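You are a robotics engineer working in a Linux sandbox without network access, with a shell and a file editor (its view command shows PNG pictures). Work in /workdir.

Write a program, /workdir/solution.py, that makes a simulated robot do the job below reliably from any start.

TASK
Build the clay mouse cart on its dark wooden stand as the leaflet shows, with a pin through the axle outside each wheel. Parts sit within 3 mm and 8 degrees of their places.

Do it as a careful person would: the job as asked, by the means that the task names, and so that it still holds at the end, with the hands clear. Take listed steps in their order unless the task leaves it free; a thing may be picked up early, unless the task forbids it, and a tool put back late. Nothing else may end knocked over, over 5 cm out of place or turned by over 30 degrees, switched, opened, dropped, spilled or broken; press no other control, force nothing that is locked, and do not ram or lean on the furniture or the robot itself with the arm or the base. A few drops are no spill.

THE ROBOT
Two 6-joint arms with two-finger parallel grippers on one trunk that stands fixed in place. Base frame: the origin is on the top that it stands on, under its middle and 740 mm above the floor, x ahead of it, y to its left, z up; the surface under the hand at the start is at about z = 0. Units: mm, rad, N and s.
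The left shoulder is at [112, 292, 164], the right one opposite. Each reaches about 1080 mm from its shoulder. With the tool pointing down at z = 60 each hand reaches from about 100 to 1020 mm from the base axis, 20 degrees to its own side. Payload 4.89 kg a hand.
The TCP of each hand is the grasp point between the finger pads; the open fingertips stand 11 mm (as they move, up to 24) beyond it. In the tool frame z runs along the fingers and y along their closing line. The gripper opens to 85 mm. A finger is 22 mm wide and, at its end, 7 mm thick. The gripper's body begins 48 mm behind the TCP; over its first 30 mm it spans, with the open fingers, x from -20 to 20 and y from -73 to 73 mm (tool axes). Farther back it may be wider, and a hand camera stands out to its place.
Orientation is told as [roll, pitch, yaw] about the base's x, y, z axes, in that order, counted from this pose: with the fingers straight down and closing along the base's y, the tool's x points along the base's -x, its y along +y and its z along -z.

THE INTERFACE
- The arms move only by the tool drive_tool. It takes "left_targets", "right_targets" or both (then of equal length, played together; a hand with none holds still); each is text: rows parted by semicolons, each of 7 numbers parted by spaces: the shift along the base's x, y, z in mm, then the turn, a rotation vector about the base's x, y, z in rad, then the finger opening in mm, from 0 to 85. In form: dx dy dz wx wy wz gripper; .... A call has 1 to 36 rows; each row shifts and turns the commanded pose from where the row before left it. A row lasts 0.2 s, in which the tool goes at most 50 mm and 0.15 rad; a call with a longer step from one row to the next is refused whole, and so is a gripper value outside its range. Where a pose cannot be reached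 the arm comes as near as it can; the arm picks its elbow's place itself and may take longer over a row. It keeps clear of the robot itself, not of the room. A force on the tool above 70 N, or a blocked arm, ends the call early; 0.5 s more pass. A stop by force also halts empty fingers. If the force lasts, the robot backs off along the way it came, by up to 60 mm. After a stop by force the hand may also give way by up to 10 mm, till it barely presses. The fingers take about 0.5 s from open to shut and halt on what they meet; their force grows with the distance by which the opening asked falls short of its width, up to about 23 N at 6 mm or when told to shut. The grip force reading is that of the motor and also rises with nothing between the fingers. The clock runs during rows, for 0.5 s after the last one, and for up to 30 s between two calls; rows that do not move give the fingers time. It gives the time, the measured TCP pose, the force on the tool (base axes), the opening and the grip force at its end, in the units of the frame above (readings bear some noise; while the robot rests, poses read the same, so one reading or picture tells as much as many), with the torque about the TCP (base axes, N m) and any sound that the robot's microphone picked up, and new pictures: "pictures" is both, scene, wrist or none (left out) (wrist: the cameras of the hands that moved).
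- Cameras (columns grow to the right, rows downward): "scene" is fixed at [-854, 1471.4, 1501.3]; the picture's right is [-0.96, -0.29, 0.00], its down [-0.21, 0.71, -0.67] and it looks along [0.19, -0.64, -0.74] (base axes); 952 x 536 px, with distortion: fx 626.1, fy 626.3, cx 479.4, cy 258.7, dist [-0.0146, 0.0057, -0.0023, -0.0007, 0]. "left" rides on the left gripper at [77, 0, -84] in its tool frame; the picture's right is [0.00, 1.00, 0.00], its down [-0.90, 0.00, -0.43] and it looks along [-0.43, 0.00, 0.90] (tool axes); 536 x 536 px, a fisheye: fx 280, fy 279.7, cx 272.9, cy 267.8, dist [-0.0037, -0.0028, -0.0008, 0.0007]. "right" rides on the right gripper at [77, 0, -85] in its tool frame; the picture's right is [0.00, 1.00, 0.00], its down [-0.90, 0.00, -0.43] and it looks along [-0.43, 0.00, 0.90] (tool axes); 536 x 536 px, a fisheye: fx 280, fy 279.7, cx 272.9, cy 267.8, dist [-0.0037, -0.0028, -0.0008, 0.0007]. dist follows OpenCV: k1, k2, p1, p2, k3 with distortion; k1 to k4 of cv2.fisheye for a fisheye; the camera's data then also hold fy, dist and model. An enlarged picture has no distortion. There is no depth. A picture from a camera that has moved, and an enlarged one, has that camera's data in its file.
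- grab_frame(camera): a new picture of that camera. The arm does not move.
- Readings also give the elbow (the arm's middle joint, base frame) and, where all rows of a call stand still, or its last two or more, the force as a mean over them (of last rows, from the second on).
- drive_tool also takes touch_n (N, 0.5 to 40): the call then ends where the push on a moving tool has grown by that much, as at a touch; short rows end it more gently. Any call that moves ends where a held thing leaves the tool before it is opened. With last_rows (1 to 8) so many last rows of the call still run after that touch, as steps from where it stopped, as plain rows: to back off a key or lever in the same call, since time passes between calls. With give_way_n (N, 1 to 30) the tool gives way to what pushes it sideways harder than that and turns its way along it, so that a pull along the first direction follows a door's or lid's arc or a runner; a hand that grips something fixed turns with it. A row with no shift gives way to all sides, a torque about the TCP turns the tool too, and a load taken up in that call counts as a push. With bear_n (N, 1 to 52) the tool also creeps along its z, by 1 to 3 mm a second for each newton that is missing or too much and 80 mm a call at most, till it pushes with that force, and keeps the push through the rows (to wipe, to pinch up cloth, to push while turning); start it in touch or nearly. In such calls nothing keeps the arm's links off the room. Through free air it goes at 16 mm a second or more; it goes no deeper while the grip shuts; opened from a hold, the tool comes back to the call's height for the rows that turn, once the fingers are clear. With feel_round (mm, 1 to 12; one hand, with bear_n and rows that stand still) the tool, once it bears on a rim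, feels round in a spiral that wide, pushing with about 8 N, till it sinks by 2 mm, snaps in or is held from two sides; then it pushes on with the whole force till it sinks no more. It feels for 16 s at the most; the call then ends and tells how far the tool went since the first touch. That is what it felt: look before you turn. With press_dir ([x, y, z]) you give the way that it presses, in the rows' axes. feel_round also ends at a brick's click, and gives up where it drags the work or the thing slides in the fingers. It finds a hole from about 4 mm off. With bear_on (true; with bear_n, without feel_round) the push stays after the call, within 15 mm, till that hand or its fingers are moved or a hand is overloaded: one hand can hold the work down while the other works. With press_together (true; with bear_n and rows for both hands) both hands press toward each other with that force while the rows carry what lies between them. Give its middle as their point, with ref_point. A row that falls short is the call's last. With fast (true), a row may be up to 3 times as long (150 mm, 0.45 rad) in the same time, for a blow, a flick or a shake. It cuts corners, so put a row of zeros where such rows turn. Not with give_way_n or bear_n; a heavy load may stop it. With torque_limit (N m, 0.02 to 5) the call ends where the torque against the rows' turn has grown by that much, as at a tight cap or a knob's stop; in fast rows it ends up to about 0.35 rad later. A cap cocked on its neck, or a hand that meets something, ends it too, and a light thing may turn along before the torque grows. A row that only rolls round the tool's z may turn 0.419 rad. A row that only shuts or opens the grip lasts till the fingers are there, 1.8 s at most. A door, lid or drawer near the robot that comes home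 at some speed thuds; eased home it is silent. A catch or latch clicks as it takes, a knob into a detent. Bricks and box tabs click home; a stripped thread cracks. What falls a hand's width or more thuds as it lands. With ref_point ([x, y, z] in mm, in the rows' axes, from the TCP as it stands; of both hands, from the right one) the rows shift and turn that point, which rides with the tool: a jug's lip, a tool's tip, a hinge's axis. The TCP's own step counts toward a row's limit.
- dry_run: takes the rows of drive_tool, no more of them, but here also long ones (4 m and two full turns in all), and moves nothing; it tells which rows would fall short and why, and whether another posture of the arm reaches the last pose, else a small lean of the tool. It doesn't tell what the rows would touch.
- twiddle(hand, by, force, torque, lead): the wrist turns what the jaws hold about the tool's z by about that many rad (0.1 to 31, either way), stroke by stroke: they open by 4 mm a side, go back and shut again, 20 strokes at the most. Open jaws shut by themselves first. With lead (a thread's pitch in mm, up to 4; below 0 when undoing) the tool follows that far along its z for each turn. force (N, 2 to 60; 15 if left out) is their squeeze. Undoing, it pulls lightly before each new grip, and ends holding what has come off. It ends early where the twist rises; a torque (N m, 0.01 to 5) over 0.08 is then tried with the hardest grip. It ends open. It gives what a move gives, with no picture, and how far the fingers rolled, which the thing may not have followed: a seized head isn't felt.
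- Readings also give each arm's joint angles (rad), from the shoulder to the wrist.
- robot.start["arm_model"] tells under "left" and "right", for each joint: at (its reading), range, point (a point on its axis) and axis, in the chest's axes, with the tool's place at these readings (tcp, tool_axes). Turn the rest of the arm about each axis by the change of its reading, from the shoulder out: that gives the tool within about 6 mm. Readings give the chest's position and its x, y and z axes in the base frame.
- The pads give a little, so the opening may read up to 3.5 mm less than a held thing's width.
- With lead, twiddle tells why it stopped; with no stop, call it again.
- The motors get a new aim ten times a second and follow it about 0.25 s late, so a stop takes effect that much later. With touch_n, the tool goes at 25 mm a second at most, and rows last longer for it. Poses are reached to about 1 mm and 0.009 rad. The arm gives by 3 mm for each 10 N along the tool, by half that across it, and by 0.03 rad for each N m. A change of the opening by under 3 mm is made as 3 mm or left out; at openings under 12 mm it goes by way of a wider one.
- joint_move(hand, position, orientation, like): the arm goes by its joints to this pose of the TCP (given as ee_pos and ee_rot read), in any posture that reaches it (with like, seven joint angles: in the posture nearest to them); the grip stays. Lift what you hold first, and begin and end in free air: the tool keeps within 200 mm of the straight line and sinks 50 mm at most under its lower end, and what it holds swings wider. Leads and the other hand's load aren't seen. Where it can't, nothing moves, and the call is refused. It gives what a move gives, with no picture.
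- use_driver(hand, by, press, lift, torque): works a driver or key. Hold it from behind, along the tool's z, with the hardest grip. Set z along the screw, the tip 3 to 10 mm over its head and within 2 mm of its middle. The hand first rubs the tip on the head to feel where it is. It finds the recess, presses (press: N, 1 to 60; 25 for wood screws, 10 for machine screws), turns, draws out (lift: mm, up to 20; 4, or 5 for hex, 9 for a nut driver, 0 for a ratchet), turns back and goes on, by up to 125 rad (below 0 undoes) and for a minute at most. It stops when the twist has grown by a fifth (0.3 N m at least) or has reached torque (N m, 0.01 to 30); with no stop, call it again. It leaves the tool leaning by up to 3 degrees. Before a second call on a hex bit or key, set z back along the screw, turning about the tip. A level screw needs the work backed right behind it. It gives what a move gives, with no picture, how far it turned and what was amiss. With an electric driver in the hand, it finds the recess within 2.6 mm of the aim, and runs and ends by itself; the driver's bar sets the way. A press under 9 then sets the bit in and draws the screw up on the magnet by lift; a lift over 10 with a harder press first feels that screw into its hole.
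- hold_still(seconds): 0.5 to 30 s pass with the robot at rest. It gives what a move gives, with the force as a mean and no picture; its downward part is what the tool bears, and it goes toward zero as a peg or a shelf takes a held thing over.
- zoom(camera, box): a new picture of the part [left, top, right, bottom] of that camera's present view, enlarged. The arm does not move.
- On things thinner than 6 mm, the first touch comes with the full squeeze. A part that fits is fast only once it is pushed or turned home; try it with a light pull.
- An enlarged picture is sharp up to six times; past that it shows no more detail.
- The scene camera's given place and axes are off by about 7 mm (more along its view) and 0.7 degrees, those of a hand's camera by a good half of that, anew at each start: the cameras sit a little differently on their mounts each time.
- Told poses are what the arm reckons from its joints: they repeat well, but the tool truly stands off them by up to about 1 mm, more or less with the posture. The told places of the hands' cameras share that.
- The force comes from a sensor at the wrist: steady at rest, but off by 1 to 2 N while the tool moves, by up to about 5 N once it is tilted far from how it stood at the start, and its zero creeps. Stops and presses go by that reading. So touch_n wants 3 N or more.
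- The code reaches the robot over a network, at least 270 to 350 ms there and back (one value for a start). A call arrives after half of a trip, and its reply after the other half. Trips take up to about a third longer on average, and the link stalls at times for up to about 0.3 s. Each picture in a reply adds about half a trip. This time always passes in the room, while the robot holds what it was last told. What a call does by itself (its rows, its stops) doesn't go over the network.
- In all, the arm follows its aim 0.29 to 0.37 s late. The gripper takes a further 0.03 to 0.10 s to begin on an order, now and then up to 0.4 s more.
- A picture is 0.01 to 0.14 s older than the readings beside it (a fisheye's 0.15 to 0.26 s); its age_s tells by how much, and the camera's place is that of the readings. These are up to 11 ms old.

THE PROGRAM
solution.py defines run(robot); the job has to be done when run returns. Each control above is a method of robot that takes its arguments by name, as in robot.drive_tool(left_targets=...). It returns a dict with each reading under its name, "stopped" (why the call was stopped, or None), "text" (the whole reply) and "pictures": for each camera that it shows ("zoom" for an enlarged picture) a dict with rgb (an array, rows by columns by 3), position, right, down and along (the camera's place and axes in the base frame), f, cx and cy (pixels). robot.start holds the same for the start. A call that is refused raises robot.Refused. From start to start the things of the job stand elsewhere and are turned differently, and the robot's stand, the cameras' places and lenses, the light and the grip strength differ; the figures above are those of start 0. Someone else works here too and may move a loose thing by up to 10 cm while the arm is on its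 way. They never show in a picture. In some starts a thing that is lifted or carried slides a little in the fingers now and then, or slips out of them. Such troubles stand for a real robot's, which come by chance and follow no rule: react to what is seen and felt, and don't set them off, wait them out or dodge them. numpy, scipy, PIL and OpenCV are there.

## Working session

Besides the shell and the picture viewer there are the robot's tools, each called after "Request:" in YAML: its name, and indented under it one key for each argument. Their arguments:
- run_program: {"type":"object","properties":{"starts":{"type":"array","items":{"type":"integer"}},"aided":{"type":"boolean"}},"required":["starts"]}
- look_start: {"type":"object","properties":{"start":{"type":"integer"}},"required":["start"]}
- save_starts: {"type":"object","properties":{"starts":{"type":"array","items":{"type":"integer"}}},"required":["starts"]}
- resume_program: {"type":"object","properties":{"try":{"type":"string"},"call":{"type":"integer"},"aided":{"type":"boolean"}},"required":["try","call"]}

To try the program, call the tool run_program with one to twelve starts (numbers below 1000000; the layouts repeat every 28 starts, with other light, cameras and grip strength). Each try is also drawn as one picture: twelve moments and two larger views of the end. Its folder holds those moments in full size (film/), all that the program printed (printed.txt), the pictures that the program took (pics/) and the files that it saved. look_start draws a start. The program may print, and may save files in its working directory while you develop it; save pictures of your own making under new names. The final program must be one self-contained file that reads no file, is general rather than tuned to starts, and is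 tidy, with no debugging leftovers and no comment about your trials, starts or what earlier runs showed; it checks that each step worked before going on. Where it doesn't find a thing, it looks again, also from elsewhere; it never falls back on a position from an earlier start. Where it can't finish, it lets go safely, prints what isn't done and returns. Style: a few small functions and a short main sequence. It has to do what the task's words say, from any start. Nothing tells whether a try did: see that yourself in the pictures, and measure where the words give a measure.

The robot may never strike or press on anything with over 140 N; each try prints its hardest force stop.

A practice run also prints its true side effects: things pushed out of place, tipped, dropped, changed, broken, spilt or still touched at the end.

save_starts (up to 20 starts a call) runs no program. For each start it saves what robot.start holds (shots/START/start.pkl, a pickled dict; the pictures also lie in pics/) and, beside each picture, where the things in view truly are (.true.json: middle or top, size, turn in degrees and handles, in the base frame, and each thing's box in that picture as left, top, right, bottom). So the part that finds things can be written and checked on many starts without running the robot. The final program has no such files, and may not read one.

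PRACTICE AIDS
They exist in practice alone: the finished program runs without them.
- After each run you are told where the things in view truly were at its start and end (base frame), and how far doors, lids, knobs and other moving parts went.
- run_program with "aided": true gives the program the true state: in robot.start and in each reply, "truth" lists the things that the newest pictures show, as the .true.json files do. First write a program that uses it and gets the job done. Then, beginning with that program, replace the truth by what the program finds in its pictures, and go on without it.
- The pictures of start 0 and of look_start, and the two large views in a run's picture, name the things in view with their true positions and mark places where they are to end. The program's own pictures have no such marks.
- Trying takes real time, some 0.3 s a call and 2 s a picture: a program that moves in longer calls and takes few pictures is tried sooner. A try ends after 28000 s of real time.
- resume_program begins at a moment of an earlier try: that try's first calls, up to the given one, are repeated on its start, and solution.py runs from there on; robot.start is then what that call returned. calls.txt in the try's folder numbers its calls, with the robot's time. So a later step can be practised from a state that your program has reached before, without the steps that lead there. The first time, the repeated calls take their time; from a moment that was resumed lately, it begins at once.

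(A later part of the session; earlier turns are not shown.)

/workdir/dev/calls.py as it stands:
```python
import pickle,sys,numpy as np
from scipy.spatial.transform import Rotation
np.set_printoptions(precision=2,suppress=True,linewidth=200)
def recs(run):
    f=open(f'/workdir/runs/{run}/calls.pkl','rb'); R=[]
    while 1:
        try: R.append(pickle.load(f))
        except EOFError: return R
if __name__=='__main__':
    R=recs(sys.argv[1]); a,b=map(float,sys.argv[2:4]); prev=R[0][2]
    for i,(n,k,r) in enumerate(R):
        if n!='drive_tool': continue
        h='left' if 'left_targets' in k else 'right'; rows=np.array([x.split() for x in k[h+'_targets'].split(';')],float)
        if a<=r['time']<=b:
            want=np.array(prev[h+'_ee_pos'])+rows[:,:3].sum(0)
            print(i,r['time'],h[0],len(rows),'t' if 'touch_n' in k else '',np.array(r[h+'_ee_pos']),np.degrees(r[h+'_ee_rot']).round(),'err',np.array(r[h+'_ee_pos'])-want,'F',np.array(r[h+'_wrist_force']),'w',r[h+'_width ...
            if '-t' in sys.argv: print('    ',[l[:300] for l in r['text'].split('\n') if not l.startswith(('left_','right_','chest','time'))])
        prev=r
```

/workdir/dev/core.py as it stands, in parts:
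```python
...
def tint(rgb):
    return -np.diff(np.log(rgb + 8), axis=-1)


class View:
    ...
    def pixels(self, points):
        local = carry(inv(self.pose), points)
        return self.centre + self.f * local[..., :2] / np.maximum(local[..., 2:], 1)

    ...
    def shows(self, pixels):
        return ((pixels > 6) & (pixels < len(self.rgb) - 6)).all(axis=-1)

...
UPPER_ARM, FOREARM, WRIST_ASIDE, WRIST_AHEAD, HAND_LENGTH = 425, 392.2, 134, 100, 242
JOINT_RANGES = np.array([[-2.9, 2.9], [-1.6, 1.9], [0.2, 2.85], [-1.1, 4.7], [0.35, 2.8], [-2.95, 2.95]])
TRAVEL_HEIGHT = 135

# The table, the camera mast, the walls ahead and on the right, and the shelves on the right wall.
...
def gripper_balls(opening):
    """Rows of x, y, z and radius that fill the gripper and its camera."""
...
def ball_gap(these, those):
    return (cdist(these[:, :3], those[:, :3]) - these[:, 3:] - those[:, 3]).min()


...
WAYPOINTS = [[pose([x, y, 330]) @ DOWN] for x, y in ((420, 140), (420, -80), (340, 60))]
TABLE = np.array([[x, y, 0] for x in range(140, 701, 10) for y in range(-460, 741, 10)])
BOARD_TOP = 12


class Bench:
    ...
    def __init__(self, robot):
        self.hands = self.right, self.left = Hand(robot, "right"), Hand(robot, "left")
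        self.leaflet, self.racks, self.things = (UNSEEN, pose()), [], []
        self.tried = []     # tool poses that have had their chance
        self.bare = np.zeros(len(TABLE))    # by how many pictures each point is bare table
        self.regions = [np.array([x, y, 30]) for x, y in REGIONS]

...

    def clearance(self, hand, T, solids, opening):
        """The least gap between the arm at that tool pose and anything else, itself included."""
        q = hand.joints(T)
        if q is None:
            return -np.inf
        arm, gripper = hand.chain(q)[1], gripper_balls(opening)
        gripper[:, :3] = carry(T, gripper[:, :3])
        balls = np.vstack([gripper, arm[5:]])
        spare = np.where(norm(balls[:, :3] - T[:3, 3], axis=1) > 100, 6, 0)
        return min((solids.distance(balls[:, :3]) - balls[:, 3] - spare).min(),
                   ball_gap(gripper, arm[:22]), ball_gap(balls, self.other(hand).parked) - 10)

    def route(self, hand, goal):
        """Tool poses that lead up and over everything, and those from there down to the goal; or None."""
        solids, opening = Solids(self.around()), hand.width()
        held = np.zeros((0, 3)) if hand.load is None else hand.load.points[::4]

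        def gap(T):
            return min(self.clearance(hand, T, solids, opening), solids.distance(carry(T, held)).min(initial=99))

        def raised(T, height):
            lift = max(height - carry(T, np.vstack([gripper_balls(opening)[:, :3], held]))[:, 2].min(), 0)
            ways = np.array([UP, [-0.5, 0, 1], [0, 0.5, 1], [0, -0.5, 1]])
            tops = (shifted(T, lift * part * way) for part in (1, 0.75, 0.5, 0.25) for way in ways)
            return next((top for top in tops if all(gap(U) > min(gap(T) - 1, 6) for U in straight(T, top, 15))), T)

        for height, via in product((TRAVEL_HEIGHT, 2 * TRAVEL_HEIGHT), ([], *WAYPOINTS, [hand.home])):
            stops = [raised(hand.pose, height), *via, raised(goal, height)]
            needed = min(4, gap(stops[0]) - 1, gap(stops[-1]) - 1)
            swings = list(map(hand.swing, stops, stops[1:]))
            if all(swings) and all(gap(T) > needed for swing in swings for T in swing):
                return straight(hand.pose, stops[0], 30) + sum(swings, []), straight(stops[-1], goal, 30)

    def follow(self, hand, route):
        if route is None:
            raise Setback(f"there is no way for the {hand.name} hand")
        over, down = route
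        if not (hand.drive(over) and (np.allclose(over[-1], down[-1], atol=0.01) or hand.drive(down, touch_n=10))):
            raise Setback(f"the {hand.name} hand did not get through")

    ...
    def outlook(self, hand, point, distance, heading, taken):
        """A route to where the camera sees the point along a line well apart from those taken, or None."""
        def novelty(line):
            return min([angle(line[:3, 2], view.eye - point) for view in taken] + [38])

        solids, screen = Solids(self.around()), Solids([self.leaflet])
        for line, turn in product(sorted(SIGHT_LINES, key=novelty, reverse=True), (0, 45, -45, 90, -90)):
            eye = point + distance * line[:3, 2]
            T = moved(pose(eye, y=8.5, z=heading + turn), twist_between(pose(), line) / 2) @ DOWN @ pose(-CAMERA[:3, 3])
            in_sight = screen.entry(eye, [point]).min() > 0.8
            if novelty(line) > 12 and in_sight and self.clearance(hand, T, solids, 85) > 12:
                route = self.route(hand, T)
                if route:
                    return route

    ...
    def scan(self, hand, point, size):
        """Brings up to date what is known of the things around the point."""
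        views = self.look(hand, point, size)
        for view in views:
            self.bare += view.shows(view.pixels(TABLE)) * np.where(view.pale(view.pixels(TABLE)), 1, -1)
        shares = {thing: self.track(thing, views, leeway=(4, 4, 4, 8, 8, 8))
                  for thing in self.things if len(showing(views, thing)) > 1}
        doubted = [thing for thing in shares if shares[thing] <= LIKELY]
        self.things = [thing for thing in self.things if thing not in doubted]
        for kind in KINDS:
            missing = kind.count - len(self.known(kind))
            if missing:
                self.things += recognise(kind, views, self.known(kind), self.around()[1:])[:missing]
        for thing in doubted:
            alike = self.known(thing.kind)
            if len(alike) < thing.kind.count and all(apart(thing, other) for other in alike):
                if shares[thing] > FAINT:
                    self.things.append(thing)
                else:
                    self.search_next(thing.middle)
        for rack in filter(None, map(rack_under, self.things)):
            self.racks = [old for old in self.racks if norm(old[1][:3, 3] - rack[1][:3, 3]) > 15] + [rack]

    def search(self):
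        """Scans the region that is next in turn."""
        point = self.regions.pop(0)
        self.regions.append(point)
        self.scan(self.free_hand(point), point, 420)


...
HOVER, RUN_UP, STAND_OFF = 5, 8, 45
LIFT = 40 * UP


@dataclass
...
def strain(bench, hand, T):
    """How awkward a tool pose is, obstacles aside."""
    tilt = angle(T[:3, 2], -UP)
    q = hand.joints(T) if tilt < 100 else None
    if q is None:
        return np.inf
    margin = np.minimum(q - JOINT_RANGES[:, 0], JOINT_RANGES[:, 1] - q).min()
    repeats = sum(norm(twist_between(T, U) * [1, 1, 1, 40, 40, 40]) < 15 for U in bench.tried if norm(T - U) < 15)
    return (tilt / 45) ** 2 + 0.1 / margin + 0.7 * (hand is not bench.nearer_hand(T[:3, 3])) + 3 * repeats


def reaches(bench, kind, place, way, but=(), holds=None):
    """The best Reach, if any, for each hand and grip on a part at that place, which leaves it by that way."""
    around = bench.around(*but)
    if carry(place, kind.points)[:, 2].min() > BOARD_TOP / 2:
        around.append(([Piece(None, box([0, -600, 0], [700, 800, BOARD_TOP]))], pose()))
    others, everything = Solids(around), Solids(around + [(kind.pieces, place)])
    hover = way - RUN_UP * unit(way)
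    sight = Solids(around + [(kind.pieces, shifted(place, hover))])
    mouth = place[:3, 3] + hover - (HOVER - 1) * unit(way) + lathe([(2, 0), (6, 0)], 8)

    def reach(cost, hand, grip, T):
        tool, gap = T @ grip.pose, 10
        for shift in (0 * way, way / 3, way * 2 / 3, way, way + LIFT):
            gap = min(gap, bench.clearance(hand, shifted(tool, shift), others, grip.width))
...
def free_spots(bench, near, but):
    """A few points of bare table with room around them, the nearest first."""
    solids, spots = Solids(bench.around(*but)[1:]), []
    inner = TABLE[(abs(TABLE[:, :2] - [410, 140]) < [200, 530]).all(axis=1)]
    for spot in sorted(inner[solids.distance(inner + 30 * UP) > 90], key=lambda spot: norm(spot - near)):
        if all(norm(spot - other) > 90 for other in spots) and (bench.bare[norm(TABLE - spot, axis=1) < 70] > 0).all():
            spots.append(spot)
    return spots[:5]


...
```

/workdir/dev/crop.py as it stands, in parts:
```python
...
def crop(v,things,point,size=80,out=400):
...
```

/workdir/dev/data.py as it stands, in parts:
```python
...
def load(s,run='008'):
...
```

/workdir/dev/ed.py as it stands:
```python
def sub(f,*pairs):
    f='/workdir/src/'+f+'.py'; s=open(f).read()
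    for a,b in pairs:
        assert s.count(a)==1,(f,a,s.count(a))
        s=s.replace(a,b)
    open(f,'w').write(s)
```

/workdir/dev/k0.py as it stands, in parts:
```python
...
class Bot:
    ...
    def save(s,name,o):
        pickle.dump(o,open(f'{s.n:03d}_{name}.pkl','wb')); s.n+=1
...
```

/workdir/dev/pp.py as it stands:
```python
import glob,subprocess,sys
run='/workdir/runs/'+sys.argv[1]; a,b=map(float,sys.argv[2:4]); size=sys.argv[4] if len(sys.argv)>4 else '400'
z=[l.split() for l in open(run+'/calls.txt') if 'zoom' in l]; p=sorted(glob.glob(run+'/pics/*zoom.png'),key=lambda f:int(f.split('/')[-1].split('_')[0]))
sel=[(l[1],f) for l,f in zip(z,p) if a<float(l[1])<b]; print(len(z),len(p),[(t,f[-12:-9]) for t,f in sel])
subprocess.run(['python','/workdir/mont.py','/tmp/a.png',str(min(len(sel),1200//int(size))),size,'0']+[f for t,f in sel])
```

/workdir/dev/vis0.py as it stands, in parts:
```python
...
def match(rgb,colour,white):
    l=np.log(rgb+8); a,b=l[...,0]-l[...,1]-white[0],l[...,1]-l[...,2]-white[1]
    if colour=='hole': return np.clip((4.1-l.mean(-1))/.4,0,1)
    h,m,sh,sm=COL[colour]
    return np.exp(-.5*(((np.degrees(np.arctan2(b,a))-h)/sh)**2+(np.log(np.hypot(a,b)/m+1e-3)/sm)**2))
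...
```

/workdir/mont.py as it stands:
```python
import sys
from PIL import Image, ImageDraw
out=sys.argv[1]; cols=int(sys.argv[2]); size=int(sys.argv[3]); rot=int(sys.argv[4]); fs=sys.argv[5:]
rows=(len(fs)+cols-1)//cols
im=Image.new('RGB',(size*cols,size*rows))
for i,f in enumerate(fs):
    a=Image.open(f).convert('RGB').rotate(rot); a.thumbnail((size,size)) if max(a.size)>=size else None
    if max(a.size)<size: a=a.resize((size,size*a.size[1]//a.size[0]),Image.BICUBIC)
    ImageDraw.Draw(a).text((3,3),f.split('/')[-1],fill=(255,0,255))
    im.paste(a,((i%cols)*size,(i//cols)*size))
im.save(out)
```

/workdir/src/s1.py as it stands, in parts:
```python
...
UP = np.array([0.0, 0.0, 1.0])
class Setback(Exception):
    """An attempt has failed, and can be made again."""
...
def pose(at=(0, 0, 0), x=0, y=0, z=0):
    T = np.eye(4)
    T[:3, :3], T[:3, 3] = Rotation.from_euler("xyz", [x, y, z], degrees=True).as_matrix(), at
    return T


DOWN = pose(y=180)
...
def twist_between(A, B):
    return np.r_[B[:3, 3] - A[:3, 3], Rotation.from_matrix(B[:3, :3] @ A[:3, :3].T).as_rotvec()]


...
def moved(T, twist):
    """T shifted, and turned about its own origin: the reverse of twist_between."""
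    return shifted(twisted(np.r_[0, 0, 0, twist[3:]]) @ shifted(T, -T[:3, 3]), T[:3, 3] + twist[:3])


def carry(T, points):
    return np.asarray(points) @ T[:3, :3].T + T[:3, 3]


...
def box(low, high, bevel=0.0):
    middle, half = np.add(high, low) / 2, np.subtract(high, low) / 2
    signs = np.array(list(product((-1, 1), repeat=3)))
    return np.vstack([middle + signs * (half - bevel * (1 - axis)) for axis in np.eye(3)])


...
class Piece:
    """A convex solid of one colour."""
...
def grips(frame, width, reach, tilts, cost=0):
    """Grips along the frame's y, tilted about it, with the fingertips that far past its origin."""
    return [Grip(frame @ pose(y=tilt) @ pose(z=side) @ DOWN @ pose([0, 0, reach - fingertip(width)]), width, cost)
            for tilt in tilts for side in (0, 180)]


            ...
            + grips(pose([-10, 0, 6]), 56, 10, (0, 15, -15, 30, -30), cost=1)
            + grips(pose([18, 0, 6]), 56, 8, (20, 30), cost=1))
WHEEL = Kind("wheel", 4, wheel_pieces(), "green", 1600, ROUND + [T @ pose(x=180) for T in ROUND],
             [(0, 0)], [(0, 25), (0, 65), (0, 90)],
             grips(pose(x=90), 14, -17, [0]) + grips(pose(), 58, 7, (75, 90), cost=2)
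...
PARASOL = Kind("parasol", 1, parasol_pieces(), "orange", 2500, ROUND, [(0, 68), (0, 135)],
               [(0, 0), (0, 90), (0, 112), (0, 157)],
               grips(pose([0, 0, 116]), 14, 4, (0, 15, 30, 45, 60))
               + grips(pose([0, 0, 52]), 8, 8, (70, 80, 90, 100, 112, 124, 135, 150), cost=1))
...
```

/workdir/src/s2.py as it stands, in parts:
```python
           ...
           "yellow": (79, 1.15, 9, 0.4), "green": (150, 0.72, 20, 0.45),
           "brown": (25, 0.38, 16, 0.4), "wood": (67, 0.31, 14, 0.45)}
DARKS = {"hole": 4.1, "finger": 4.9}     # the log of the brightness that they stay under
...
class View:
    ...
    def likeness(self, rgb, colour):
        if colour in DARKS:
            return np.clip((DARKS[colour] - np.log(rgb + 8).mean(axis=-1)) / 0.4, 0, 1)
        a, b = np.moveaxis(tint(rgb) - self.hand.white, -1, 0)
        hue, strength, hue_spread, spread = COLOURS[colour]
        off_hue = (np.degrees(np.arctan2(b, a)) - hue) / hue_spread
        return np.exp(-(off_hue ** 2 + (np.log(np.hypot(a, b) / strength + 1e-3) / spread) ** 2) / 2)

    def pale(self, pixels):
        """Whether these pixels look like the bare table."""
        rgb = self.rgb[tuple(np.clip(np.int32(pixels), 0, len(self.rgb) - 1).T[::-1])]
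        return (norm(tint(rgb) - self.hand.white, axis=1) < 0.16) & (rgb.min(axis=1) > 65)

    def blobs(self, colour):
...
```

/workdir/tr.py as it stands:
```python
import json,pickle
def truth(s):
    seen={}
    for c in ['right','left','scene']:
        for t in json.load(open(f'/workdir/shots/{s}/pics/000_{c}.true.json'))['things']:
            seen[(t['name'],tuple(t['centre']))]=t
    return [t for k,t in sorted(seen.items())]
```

```bash
cd /workdir; python dev/calls.py 011_start0 770 860 -j | cut -c1-210; python dev/pp.py 011_start0 705 835 300
```

```text
387 771.1 l 6  [410.5 189.4 221.7] [-12.   8.  -2.] err [-0.14 -0.02  0.44] F [ 0.5 -0.8  0.6] w 85.1  [ 0.12 -0.16  0.    2.03  1.74  1.35  0.09]
389 777.5 l 13  [399.3 620.3 330.2] [-0. -0.  0.] err [-0.52 -0.04  0.03] F [ 0.4 -0.3  0.2] w 85.1  [-0.88 -0.29  0.    1.86  1.57  1.57 -0.88]
390 781.3 r 14  [ 556.9 -134.3  242.2] [ 8. 18. 92.] err [-0.19  0.23 -0.43] F [ 0.4  1.4 -0.4] w 85.1  [ 0.39  0.34  0.    1.41  1.51  1.8  -1.16]
392 785.6 r 14  [ 423.9 -269.   266. ] [-2. -3.  0.] err [ 0.13 -0.6   0.32] F [ 0.4  0.6 -0.6] w 85.1  [ 0.07 -0.3   0.    2.05  1.8   1.61  0.07]
394 790.1 r 14  [ 497.3 -274.9  280.9] [ 2.  4. 90.] err [-0.48 -0.15 -0.05] F [ 0.3  0.6 -0.8] w 85.1  [ 0.06 -0.08  0.    1.81  1.69  1.63 -1.51]
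396 794.7 r 5  [ 548.2 -263.4  195.1] [12. 11. 92.] err [ 0.13  0.14 -0.39] F [ 0.7  0.9 -0.4] w 85.1  [ 0.12  0.21  0.    1.69  1.68  1.73 -1.44]
398 799.0 r 14  [ 466.1 -274.4  206.6] [-9.  1. -0.] err [-0.23 -0.69  0.35] F [ 0.5  0.7 -0.5] w 85.1  [ 0.12 -0.09  0.    2.02  1.9   1.72  0.12]
400 801.5 r 5  [ 524.3 -214.4  172.1] [-19.   8.  -3.] err [ 0.46  0.52 -0.5 ] F [ 0.9  1.5 -0.6] w 85.1  [0.28 0.24 0.   1.74 1.74 1.83 0.34]
402 810.6 l 1  [399.5 619.8 329.9] [ 0. -0.  0.] err [ 0.2 -0.3  0. ] F [ 0.3 -0.2  0.9] w 27.5  [-0.88 -0.29  0.    1.86  1.57  1.57 -0.88]
403 813.2 r 8  [ 400.1 -260.1  330.3] [-0. -0.  0.] err [ 0.01 -0.27  0.3 ] F [ 0.3  0.5 -0.6] w 85.1  [ 0.08 -0.34  0.    1.89  1.55  1.57  0.07]
404 821.6 l 36  [ 484.4 -307.3  158.5] [  29.  -45. -169.] err [0.05 0.5  0.22] F [ 1.4 -1.9 -0.2] w 27.5  [ 0.65  0.85  0.    1.06  1.83  0.67 -2.12]
405 825.5 l 4 t [ 484.3 -307.5   91. ] [  28.  -45. -168.] err [0.05 0.   0.03] F [ 1.4 -2.  -0.3] w 27.5  [ 0.65  0.92  0.    1.11  1.95  0.67 -2.11]
407 829.3 l 11 t [ 460.  -334.5   63.5] [  30.  -45. -169.] err [ 0.07  0.34 -0.32] F [ 1.5 -3.  -0.2] w 27.5  [ 0.69  0.96  0.    1.12  2.08  0.66 -2.04]
409 831.3 l 1  [ 460.4 -335.1   63.6] [  30.  -45. -169.] err [ 0.4 -0.6  0.1] F [ 1.3 -1.8  0.3] w 7.7  [ 0.69  0.97  0.    1.12  2.08  0.66 -2.04]
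410 834.0 l 9  [ 460.1 -334.8  103.8] [  30.  -45. -169.] err [-0.3  0.3  0.2] F [ 1.  -1.8 -1.8] w 7.7  [ 0.69  0.92  0.    1.1   2.01  0.66 -2.04]
412 842.1 l 31  [411.7  93.9 200. ] [-17.  89. -85.] err [ 0.55 -0.22 -0.11] F [1.9 2.3 1.5] w 7.7  [ 0.71  0.87  0.    1.06  0.37  2.06 -0.01]
414 846.3 l 12 t [411.2  96.6 151.8] [ -46.   90. -114.] err [-0.21  0.5  -0.45] F [2.7 3.5 1.7] w 7.7  [ 0.7   0.92  0.    1.1   0.45  2.06 -0.01]
416 849.2 l 6 t [411.6  95.9 152.8] [ -53.   90. -120.] err [ 0.34 -0.09  0.69] F [2.6 2.8 1.7] w 7.7  [ 0.7   0.92  0.    1.1   0.45  2.05 -0.01]
418 852.6 l 8 t [411.6  95.8 143.6] [ -53.   90. -120.] err [-0.04 -0.12  0.18] F [3.7 2.7 1.4] w 7.7  [ 0.7   0.93  0.    1.1   0.46  2.05 -0.01]
420 856.7 l 12 t [411.6  96.3 128.3] [ -53.   90. -121.] err [-0.06  0.46  0.47] F [3.2 2.3 1.7] w 7.7  [ 0.7   0.95  0.    1.11  0.49  2.05 -0.01]
422 858.9 l 1  [411.6  96.3 128.3] [ -53.   90. -121.] err [0. 0. 0.] F [3.3 2.3 2. ] w 19.5  [ 0.7   0.95  0.    1.11  0.49  2.05 -0.01]
175 175 [('710.3', '400'), ('715.4', '402'), ('719.5', '405'), ('728.0', '410'), ('731.7', '412'), ('736.8', '415'), ('742.9', '417'), ('747.1', '419'), ('750.0', '421'), ('753.3', '423'), ('756.4', '425'), ('766.1', '430'), ('768.8', '433'), ('771.5', '435'), ('781.6', '438'), ('786.0', '440'), ('790.4', '442'), ('795.0', '444'), ('799.3', '446'), ('801.9', '448'), ('825.9', '454'), ('829.7', '456'), ('834.5', '459')]
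```

View /tmp/a.png

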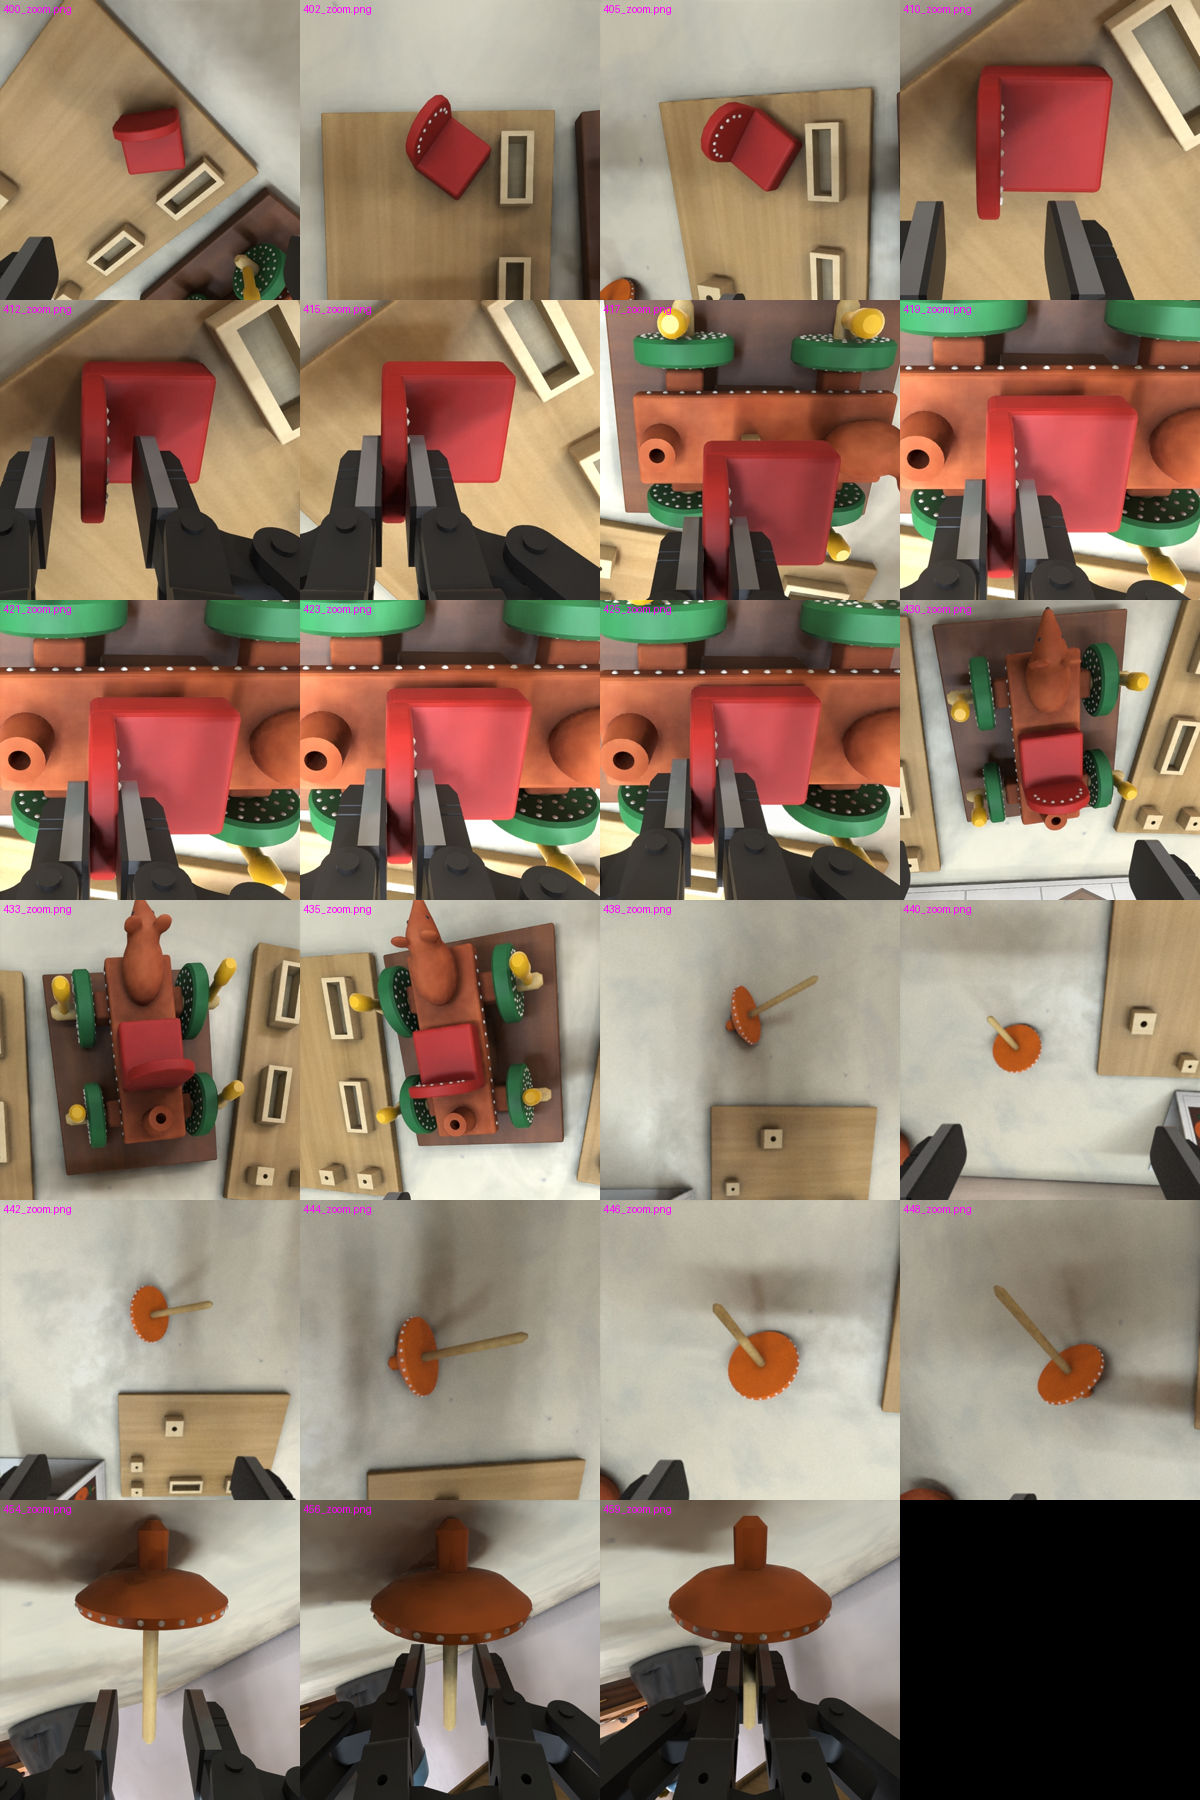

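```bash
cd /workdir/dev; export OMP_NUM_THREADS=1 OPENBLAS_NUM_THREADS=1; cat > o7.py <<'E'
from o3 import *
from calls import recs
R=recs('011_start0'); r=R[410][2]
T=pose(r['left_ee_pos'],*np.degrees(r['left_ee_rot']))@DOWN
P=pose([416.3,-352.1,129.8],179,45.1,-169.8); held=carry(inv(T)@P,PARASOL.points)
for row in np.array([x.split() for x in R[412][1]['left_targets'].split(';')],float):
    T=moved(T,row[:6]); g=gripper_balls(8); p=carry(T,g[:,:3]); i=(p[:,2]-g[:,3]).argmin(); h=carry(T,held)
    print(T[:3,3].round(),(p[i]-[0,0,g[i,3]]).round(),h[h[:,2].argmin()].round(),end=' | ')
E
python o7.py
```

```text
[ 460. -335.  128.] [ 451. -341.  103.] [ 455. -343.   63.] | [ 460. -335.  152.] [ 451. -341.  127.] [ 455. -343.   87.] | [ 460. -335.  175.] [ 451. -341.  151.] [ 455. -343.  111.] | [ 458. -323.  160.] [ 448. -327.  135.] [ 489. -315.   94.] | [ 454. -310.  145.] [ 443. -312.  121.] [ 482. -293.   79.] | [ 450. -295.  131.] [ 448. -307.  107.] [ 445. -299.   65.] | [ 446. -280.  119.] [ 443. -289.   94.] [ 442. -281.   52.] | [ 441. -264.  107.] [ 438. -270.   82.] [ 439. -260.   42.] | [ 436. -246.   98.] [ 432. -250.   72.] [ 432. -236.   33.] | [ 431. -229.   90.] [ 426. -230.   63.] [ 429. -213.   26.] | [ 425. -210.   83.] [ 420. -209.   57.] [ 422. -187.   22.] | [ 419. -191.   78.] [ 414. -188.   52.] [ 420. -163.   20.] | [ 414. -172.   75.] [ 407. -166.   50.] [ 412. -137.   21.] | [ 408. -153.   73.] [ 402. -144.   49.] [ 405. -112.   23.] | [ 403. -133.   73.] [ 393. -137.   49.] [399. -87.  28.] | [ 398. -114.   74.] [ 389. -116.   50.] [392. -68.  35.] | [394. -94.  77.] [384. -94.  53.] [393. -46.  43.] | [391. -76.  82.] [381. -73.  57.] [ 373. -113.   49.] | [388. -57.  87.] [378. -52.  63.] [371. -91.  50.] | [385. -39.  94.] [376. -32.  70.]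 [369. -68.  53.] | [384. -22. 102.] [375. -12.  79.] [368. -46.  58.] | [383.  -5. 111.] [375.   6.  89.] [368. -25.  64.] | [383.  11. 120.] [376.  24.  99.] [366.  -6.  72.] | [385.  26. 131.] [439. -68. 104.] [368.  14.  81.] | [387.  40. 142.] [439. -55. 107.] [372.  33.  90.] | [390.  53. 153.] [439. -42. 112.] [376.  51. 101.] | [394.  65. 165.] [440. -31. 117.] [381.  68. 112.] | [399.  75. 177.] [442. -19. 122.] [388.  83. 124.] | [405.  85. 189.] [445.  -9. 128.] [395.  98. 136.] | [411.  94. 200.] [448.   0. 134.] [404. 110. 149.] | [411.  94. 200.] [448.   0. 134.] [404. 110. 149.] | 
```

```bash
cd /workdir; ls runs | sed 's/_start.*//' | sort | uniq -c | tr '\n' ' '; echo; grep -H '^SETBACK' runs/0{08,09,10,11}*/log.txt | sed -E 's/ \[.*//; s/runs.//; s/.log.txt:SETBACK//' | sort | uniq -c | grep -E 'moved|slip|show|close|along|sight'; cat runs/011_start2/printed.txt | head; ls runs/011_start2
```

```text
      1 002       1 004       1 005       1 006      12 007      12 008       2 009       6 010      12 011 
      1 009_start3 the pin does not show in the hand
      2 010_start12 the pin has moved
      1 011_start2 the parasol did not come along
calls.pkl
calls.txt
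dumps.pkl
film
film.png
log.txt
pics
printed.txt
solution.pygrep: runs/008*/log.txt: No such file or directory
```

```bash
cd /workdir/dev; export OMP_NUM_THREADS=1 OPENBLAS_NUM_THREADS=1; cat data.py; cat > o7.py <<'E'
from data import *
import core
core.note=lambda *a:None
for s in (0,3,9,14,20,26):
    try: G,th=load(s)
    except Exception as e: print(s,e); continue
    tr=[t for t in truth(s) if 'board' in t['name']]
    out=[]
    for n,point,size,vs in G:
        if size!=420: continue
        for v in vs:
            for t in tr:
                P=carry(pose([*t['centre'][:2],12],z=t['yaw']),np.random.uniform(-.45,.45,(300,3))*[t['size'][0],t['size'][1],0]); px=v.pixels(P); px=np.int32(px[v.shows(px)])
                if len(px)<100: continue
                a,b=(tint(v.rgb[px[:,1],px[:,0]])-v.hand.white).T
                out.append(np.r_[np.percentile(np.degrees(np.arctan2(b,a)),[25,50,75]),np.percentile(np.hypot(a,b),[25,50,75])])
    print(s,np.round(np.median(out,axis=0),2),np.round(np.ptp(out,axis=0),2))
E
python o7.py
```

```text
from core import *
import pickle,sys
sys.path.insert(0,'/workdir')
from tr import truth
from PIL import Image
np.set_printoptions(precision=2,suppress=True,linewidth=200)
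STARTS=[0,1,5,7,9,13,15,17,18,22,23,26]
class H:
    def __init__(s): s.camera_error=np.eye(4); s.white=np.zeros(2)
STARTS=[2, 4, 9, 13, 15, 16, 17, 18, 20, 23, 26, 27]
KN={k.name:k for k in KINDS}
def load(s,run='008'):
    d=pickle.load(open(f'/workdir/runs/{run}_start{s}/data.pkl','rb')); hands={}
    for n,(e,w) in d['cal'].items(): h=hands[n]=H(); h.camera_error,h.white=e,w
    G=[]
    for n,point,size,vs in d['groups']:
        views=[]
        for raw,tool in vs:
            v=View(raw,hands[n]); v.tool=tool; v.raw=raw; v.gripper=gripper_pieces(85),tool; views.append(v)
        G.append((n,point,size,views))
    return G,[Thing(KN[n],T) for n,T in d['things']]
def sheet(ims,out,cols=4,size=None):
    if size: ims=[cv2.resize(np.uint8(a),(size,size),interpolation=cv2.INTER_AREA) for a in ims]
    h,w=ims[0].shape[:2]; n=(len(ims)+cols-1)//cols; S=np.zeros((n*h,cols*w,3),np.uint8)
    for i,a in enumerate(ims): S[i//cols*h:i//cols*h+h,i%cols*w:i%cols*w+w]=a
    Image.fromarray(S).save('/workdir/pics/'+out+'.png')
def draw(v,things):
    blockers=Solids([v.gripper])
    im=np.uint8(v.rgb).copy()
    for k,T in things:
        for p in v.pixels(outline(k.pieces,T,v,blockers)[0]): cv2.circle(im,tuple(np.round(p*16).astype(int)),10,(0,255,255),-1,cv2.LINE_AA,4)
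    return im
def euler(T): return np.r_[T[:3,3],Rotation.from_matrix(T[:3,:3]).as_euler('xyz',degrees=True)]
NAMES={'body':'cart body','wheel':'green wheel','pin':'yellow pin','throne':'red throne','parasol':'orange parasol'}
0 [Errno 2] No such file or directory: '/workdir/runs/008_start0/data.pkl'
3 [Errno 2] No such file or directory: '/workdir/runs/008_start3/data.pkl'
9 [49.74 54.01 56.18  0.27  0.3   0.33] [57.91  4.04  4.52  0.09  0.06  0.28]
14 [Errno 2] No such file or directory: '/workdir/runs/008_start14/data.pkl'
20 [53.86 56.2  58.    0.27  0.29  0.31] [9.34 5.48 4.74 0.04 0.06 0.09]
26 [52.44 54.74 56.81  0.27  0.29  0.33] [3.62 2.45 2.42 0.05 0.04 0.1 ]
```

```bash
cd /workdir; ls shots | tr '\n' ' '; cat tr.py; cat > dev/moved.py <<'E'
import sys,glob,re,numpy as np
sys.path.insert(0,'/workdir')
from tr import truth
for d in sorted(glob.glob(f'/workdir/runs/{sys.argv[1]}*_start*/log.txt')):
    s=int(re.search(r'start(\d+)',d).group(1))
    try: T=truth(s%28)
    except Exception: continue
    out=[]; done=set()
    for l in open(d):
        m=re.match(r'seen (\w+) \[([^\]]*)\] \d+ ([\d.]+)',l)
        if m and float(m.group(3))>.7:
            p=np.array(m.group(2).split(),float); c=[np.linalg.norm(p[:2]-t['centre'][:2]) for t in T if m.group(1) in t['name'] and 'board' not in t['name']]
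            key=(m.group(1),tuple((p/10).round()))
            if c and min(c)>8 and key not in done: done.add(key); out.append(f'{m.group(1)} {p.round()} d={min(c):.0f}')
    if out: print(d.split('/')[-2],out)
E
python dev/moved.py 01
```

```text
0 1 10 11 12 13 14 15 16 17 18 19 2 20 21 22 23 24 25 26 27 28 29 3 4 5 56 6 7 8 9 import json,pickle
def truth(s):
    seen={}
    for c in ['right','left','scene']:
        for t in json.load(open(f'/workdir/shots/{s}/pics/000_{c}.true.json'))['things']:
            seen[(t['name'],tuple(t['centre']))]=t
    return [t for k,t in sorted(seen.items())]
010_start3 ['throne [ 606. -143.   24.] d=99']
010_start6 ['wheel [500. 541.  29.] d=291', 'wheel [542. 611.  29.] d=372', 'wheel [516. 626.  28.] d=371', 'wheel [502. 608.  27.] d=348']
010_start8 ['wheel [557. 453.  28.] d=257', 'wheel [600. 615.  27.] d=395']
011_start2 ['parasol [ 504. -225.   23.] d=115']
```

```bash
cd /workdir/dev; cat ed.py; cat > /tmp/e.py <<'E'
import sys; sys.path.insert(0,'/workdir/dev')
from ed import sub
sub('s1',
('''            + grips(pose([18, 0, 6]), 56, 8, (20, 30), cost=1))''',
 '''            + grips(pose([18, 0, 6]), 56, 8, (20, 30), cost=1)
            + grips(pose([14, 0, 6], x=13), 56, 9, (0, 15, 30), cost=5)
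            + grips(pose([14, 0, 6], x=-13), 56, 9, (0, 15, 30), cost=5))'''))
sub('s2',
('''           "brown": (25, 0.38, 16, 0.4), "wood": (67, 0.31, 14, 0.45)}''',
 '''           "brown": (25, 0.38, 16, 0.4), "wood": (67, 0.31, 14, 0.45), "board": (55, 0.3, 8, 0.2)}'''),
('''        a, b = np.moveaxis(tint(rgb) - self.hand.white, -1, 0)
''','''        a, b = np.moveaxis(tint(rgb) - self.hand.white, -1, 0)
        if colour == "table":
            return (np.hypot(a, b) < 0.16) & (rgb.min(axis=-1) > 65)
'''),
('''    def pale(self, pixels):
        """Whether these pixels look like the bare table."""
        rgb = self.rgb[tuple(np.clip(np.int32(pixels), 0, len(self.rgb) - 1).T[::-1])]
        return (norm(tint(rgb) - self.hand.white, axis=1) < 0.16) & (rgb.min(axis=1) > 65)
''','''    def votes(self, points, colour):
        """For each point: 1 if it shows in that colour, -1 if in another, 0 if not at all."""
        pixels = self.pixels(points)
        rgb = self.rgb[tuple(np.clip(np.int32(pixels), 0, len(self.rgb) - 1).T[::-1])]
        return self.shows(pixels) * np.where(self.likeness(rgb, colour) > 0.15, 1, -1)
'''))
sub('s3',
('[[-2.9, 2.9], [-1.6, 1.9], [0.2, 2.85],','[[-2.9, 2.9], [-1.0, 1.9], [0.2, 2.76],'),
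('TRAVEL_HEIGHT = 135\n','TRAVEL_HEIGHT, CLUTTER_HEIGHT = 135, 90\n'))
sub('s4',
('''TABLE = np.array([[x, y, 0] for x in range(140, 701, 10) for y in range(-460, 741, 10)])
BOARD_TOP = 12
''','''TABLE = np.mgrid[140:701:10, -460:741:10, 0:1].T[0]
BOARD_TOP = 12
'''),
('''        self.bare = np.zeros(len(TABLE))    # by how many pictures each point is bare table
''','''        self.bare, self.boarded = np.zeros((2, *TABLE.shape[:2]))    # votes for each point of TABLE
'''),
('''    def clearance(self,''','''    def boards(self):
        """The boards on which the parts are laid out, as far as pictures have shown them."""
        count, labels = cv2.connectedComponents(cv2.morphologyEx(np.uint8(self.boarded > 0), cv2.MORPH_OPEN, np.ones((3, 3))))
        slab = box([-7, -7, 0], [7, 7, BOARD_TOP])
        return [Piece(None, *(point + slab for point in TABLE[labels == label]))
                for label in range(1, count) if (labels == label).sum() > 50]

    def repeats(self, T):
        return sum(norm(twist_between(T, U) * [1, 1, 1, 40, 40, 40]) < 15 for U in self.tried if norm(T - U) < 15)

    def clearance(self,'''),
('ball_gap(gripper, arm[:22]), ball','ball_gap(gripper, arm[:22]) - 22, ball'),
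('''        def raised(T, height):
            lift = max(height - carry(T, np.vstack([gripper_balls(opening)[:, :3], held]))[:, 2].min(), 0)
''','''        def lowest(T):
            return carry(T, np.vstack([gripper_balls(opening)[:, :3], held]))[:, 2].min()

        def raised(T, height):
            lift = max(height - lowest(T), 0)
'''),
('''            swings = list(map(hand.swing, stops, stops[1:]))
            if all(swings) and all(gap(T) > needed for swing in swings for T in swing):''',
'''            floor = min(CLUTTER_HEIGHT, lowest(stops[0]) - 5, lowest(stops[-1]) - 5)
            swings = list(map(hand.swing, stops, stops[1:]))
            if all(swings) and all(lowest(T) > floor and gap(T) > needed for swing in swings for T in swing):'''),
('''            raise Setback(f"the {hand.name} hand did not get through")''',
'''            self.tried.append(down[-1])
            raise Setback(f"the {hand.name} hand did not get through")'''),
('''if novelty(line) > 12 and in_sight and self''','''if novelty(line) > 12 and in_sight and not self.repeats(T) and self'''),
('''            self.bare += view.shows(view.pixels(TABLE)) * np.where(view.pale(view.pixels(TABLE)), 1, -1)
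''','''            self.bare = np.clip(self.bare + view.votes(TABLE, "table"), -3, 3)
            self.boarded = np.clip(self.boarded + view.votes(TABLE + BOARD_TOP * UP, "board"), -3, 3)
'''))
sub('s5',
('''    repeats = sum(norm(twist_between(T, U) * [1, 1, 1, 40, 40, 40]) < 15 for U in bench.tried if norm(T - U) < 15)
''',''),
('+ 3 * repeats','+ 3 * bench.repeats(T)'),
('''    around = bench.around(*but)
    if carry(place, kind.points)[:, 2].min() > BOARD_TOP / 2:
        around.append(([Piece(None, box([0, -600, 0], [700, 800, BOARD_TOP]))], pose()))
''','''    on_table = carry(place, kind.points)[:, 2].min() < BOARD_TOP / 2
    around = bench.around(*but) + [(bench.boards if on_table else BOARD_LEVEL, pose())]
'''),
('''LIFT = 40 * UP
''','''LIFT = 40 * UP
BOARD_LEVEL = [Piece(None, box([0, -600, 0], [700, 800, BOARD_TOP]))]
'''),
('''    inner = TABLE[(abs(TABLE[:, :2] - [410, 140]) < [200, 530]).all(axis=1)]''','''    inner = TABLE[7:-7, 10:-10].reshape(-1, 3)'''),
('norm(TABLE - spot, axis=1)','norm(TABLE - spot, axis=2)'))
E
python /tmp/e.py; python -c "
import numpy as np
T=np.mgrid[140:701:10, -460:741:10, 0:1].T[0]; print(T.shape,T[0,0],T[-1,-1],T[7:-7,8:-10][0,0],T[7:-7,8:-10][-1,-1])"
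```

```text
def sub(f,*pairs):
    f='/workdir/src/'+f+'.py'; s=open(f).read()
    for a,b in pairs:
        assert s.count(a)==1,(f,a,s.count(a))
        s=s.replace(a,b)
    open(f,'w').write(s)
(121, 57, 3) [ 140 -460    0] [700 740   0] [ 220 -390    0] [600 670   0]
```

```bash
cd /workdir; python - <<'E'
import json
d=json.load(open('/workdir/shots/0/pics/000_scene.true.json')); print(d.keys()); print({k:str(v)[:600] for k,v in d.items() if k!='things'}); print(d['things'][2])
E
ls start0 start0/pics
```

```text
dict_keys(['time_s', 'things'])
{'time_s': '0.0'}
{'name': 'green wheel', 'centre': [369.0, 259.0, 41.0], 'size': [58.0, 58.0, 14.0], 'yaw': 175.0, 'tilt': 90, 'foot_top_z': [11.0, 72.0], 'box': [222, 209, 238, 223]}
start0:
pics

start0/pics:
000_left.json
000_left.png
000_right.json
000_right.png
000_scene.json
000_scene.png
```

View /workdir/start0/pics/000_right.png

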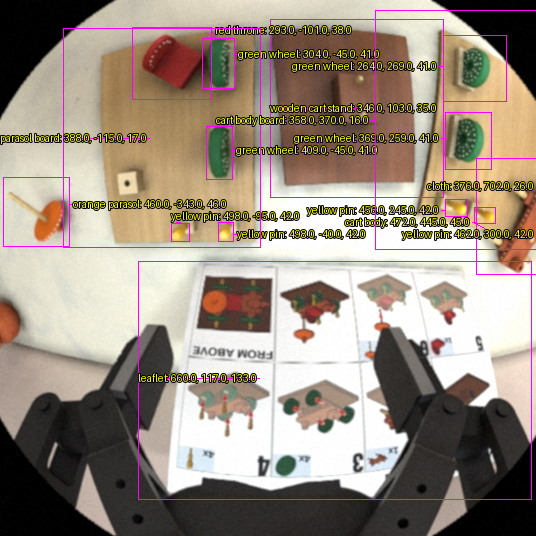

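```bash
cd /workdir; ls -t pics | head -40 | tr '\n' ' '; cat dev/rect2.py; python - <<'E'
from PIL import Image
im=Image.open('/workdir/runs/011_start9/pics/440_zoom.png'); print(im.size)
E
```

```text
a.png s27.png s16.png s26.png s15.png s23.png s13.png s20.png s9.png s18.png s4.png s17.png s2.png s22.png s7.png s5.png s1.png s0.png b.png e.png d.png c.png m_right2.png m_left.png m_right.png from m_rest import *
v=L11(9)[0]; T=pose([381.2,150-10.6,300+4.5])@pose(z=-90)@pose(y=180)
a,b=np.meshgrid(np.arange(-15,15,.05),np.arange(66,0,-.05)); P=np.zeros(a.shape+(3,)); P[...,1]=a; P[...,2]=b
uv=np.float32(v.px(carry(inv(v.T)@T,P))); im=cv2.remap(v.rgb,uv[...,0],uv[...,1],cv2.INTER_CUBIC)
f=np.float32(im); y=(f[...,1]-f[...,2])/(f[...,1]+f[...,2]+8)
for r in range(40,1300,20):
    yy=f[r,:,2]; m=y[r]>.2
    if m.any():
        i=np.where(m)[0]; print('%.1f: %.2f %.2f w %.2f'%(b[r,0],a[0,i[0]],a[0,i[-1]],a[0,i[-1]]-a[0,i[0]]),end=' | ')
print()
V=L11(23,24,25,26)
best=[]
for vs,c,yaw in((V[:4],[631,-336,46],-37),(V[4:],[526,-112,46],-7)):
    for v in vs:
        sc=[]
        m=match(np.float32(v.rgb),'orange',v.white)>.3
        for z in range(0,360,10):
            M=inv(v.T)@pose(c,y=135,z=z)@pose([0,0,-62]); im=np.zeros((536,536),np.uint8)
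            for p in parasol()[1:]: cv2.fillConvexPoly(im,cv2.convexHull(np.int32(v.px(carry(M,p.points)))),1)
            sc.append(((im&m).sum()/(im|m).sum(),z,M))
        s=max(sc,key=lambda s:s[0]); print(s[:2]); best.append(s[2])
go(parasol,V,best,['L','R'],'a')
(536, 536)
```

```bash
cd /workdir; python - <<'E'
from PIL import Image
a=Image.open('/workdir/runs/011_start9/pics/438_zoom.png').crop((0,240,230,500)).resize((920,1040),Image.BICUBIC); a.save('/tmp/a.png')
E
```

```text
(no output)
```

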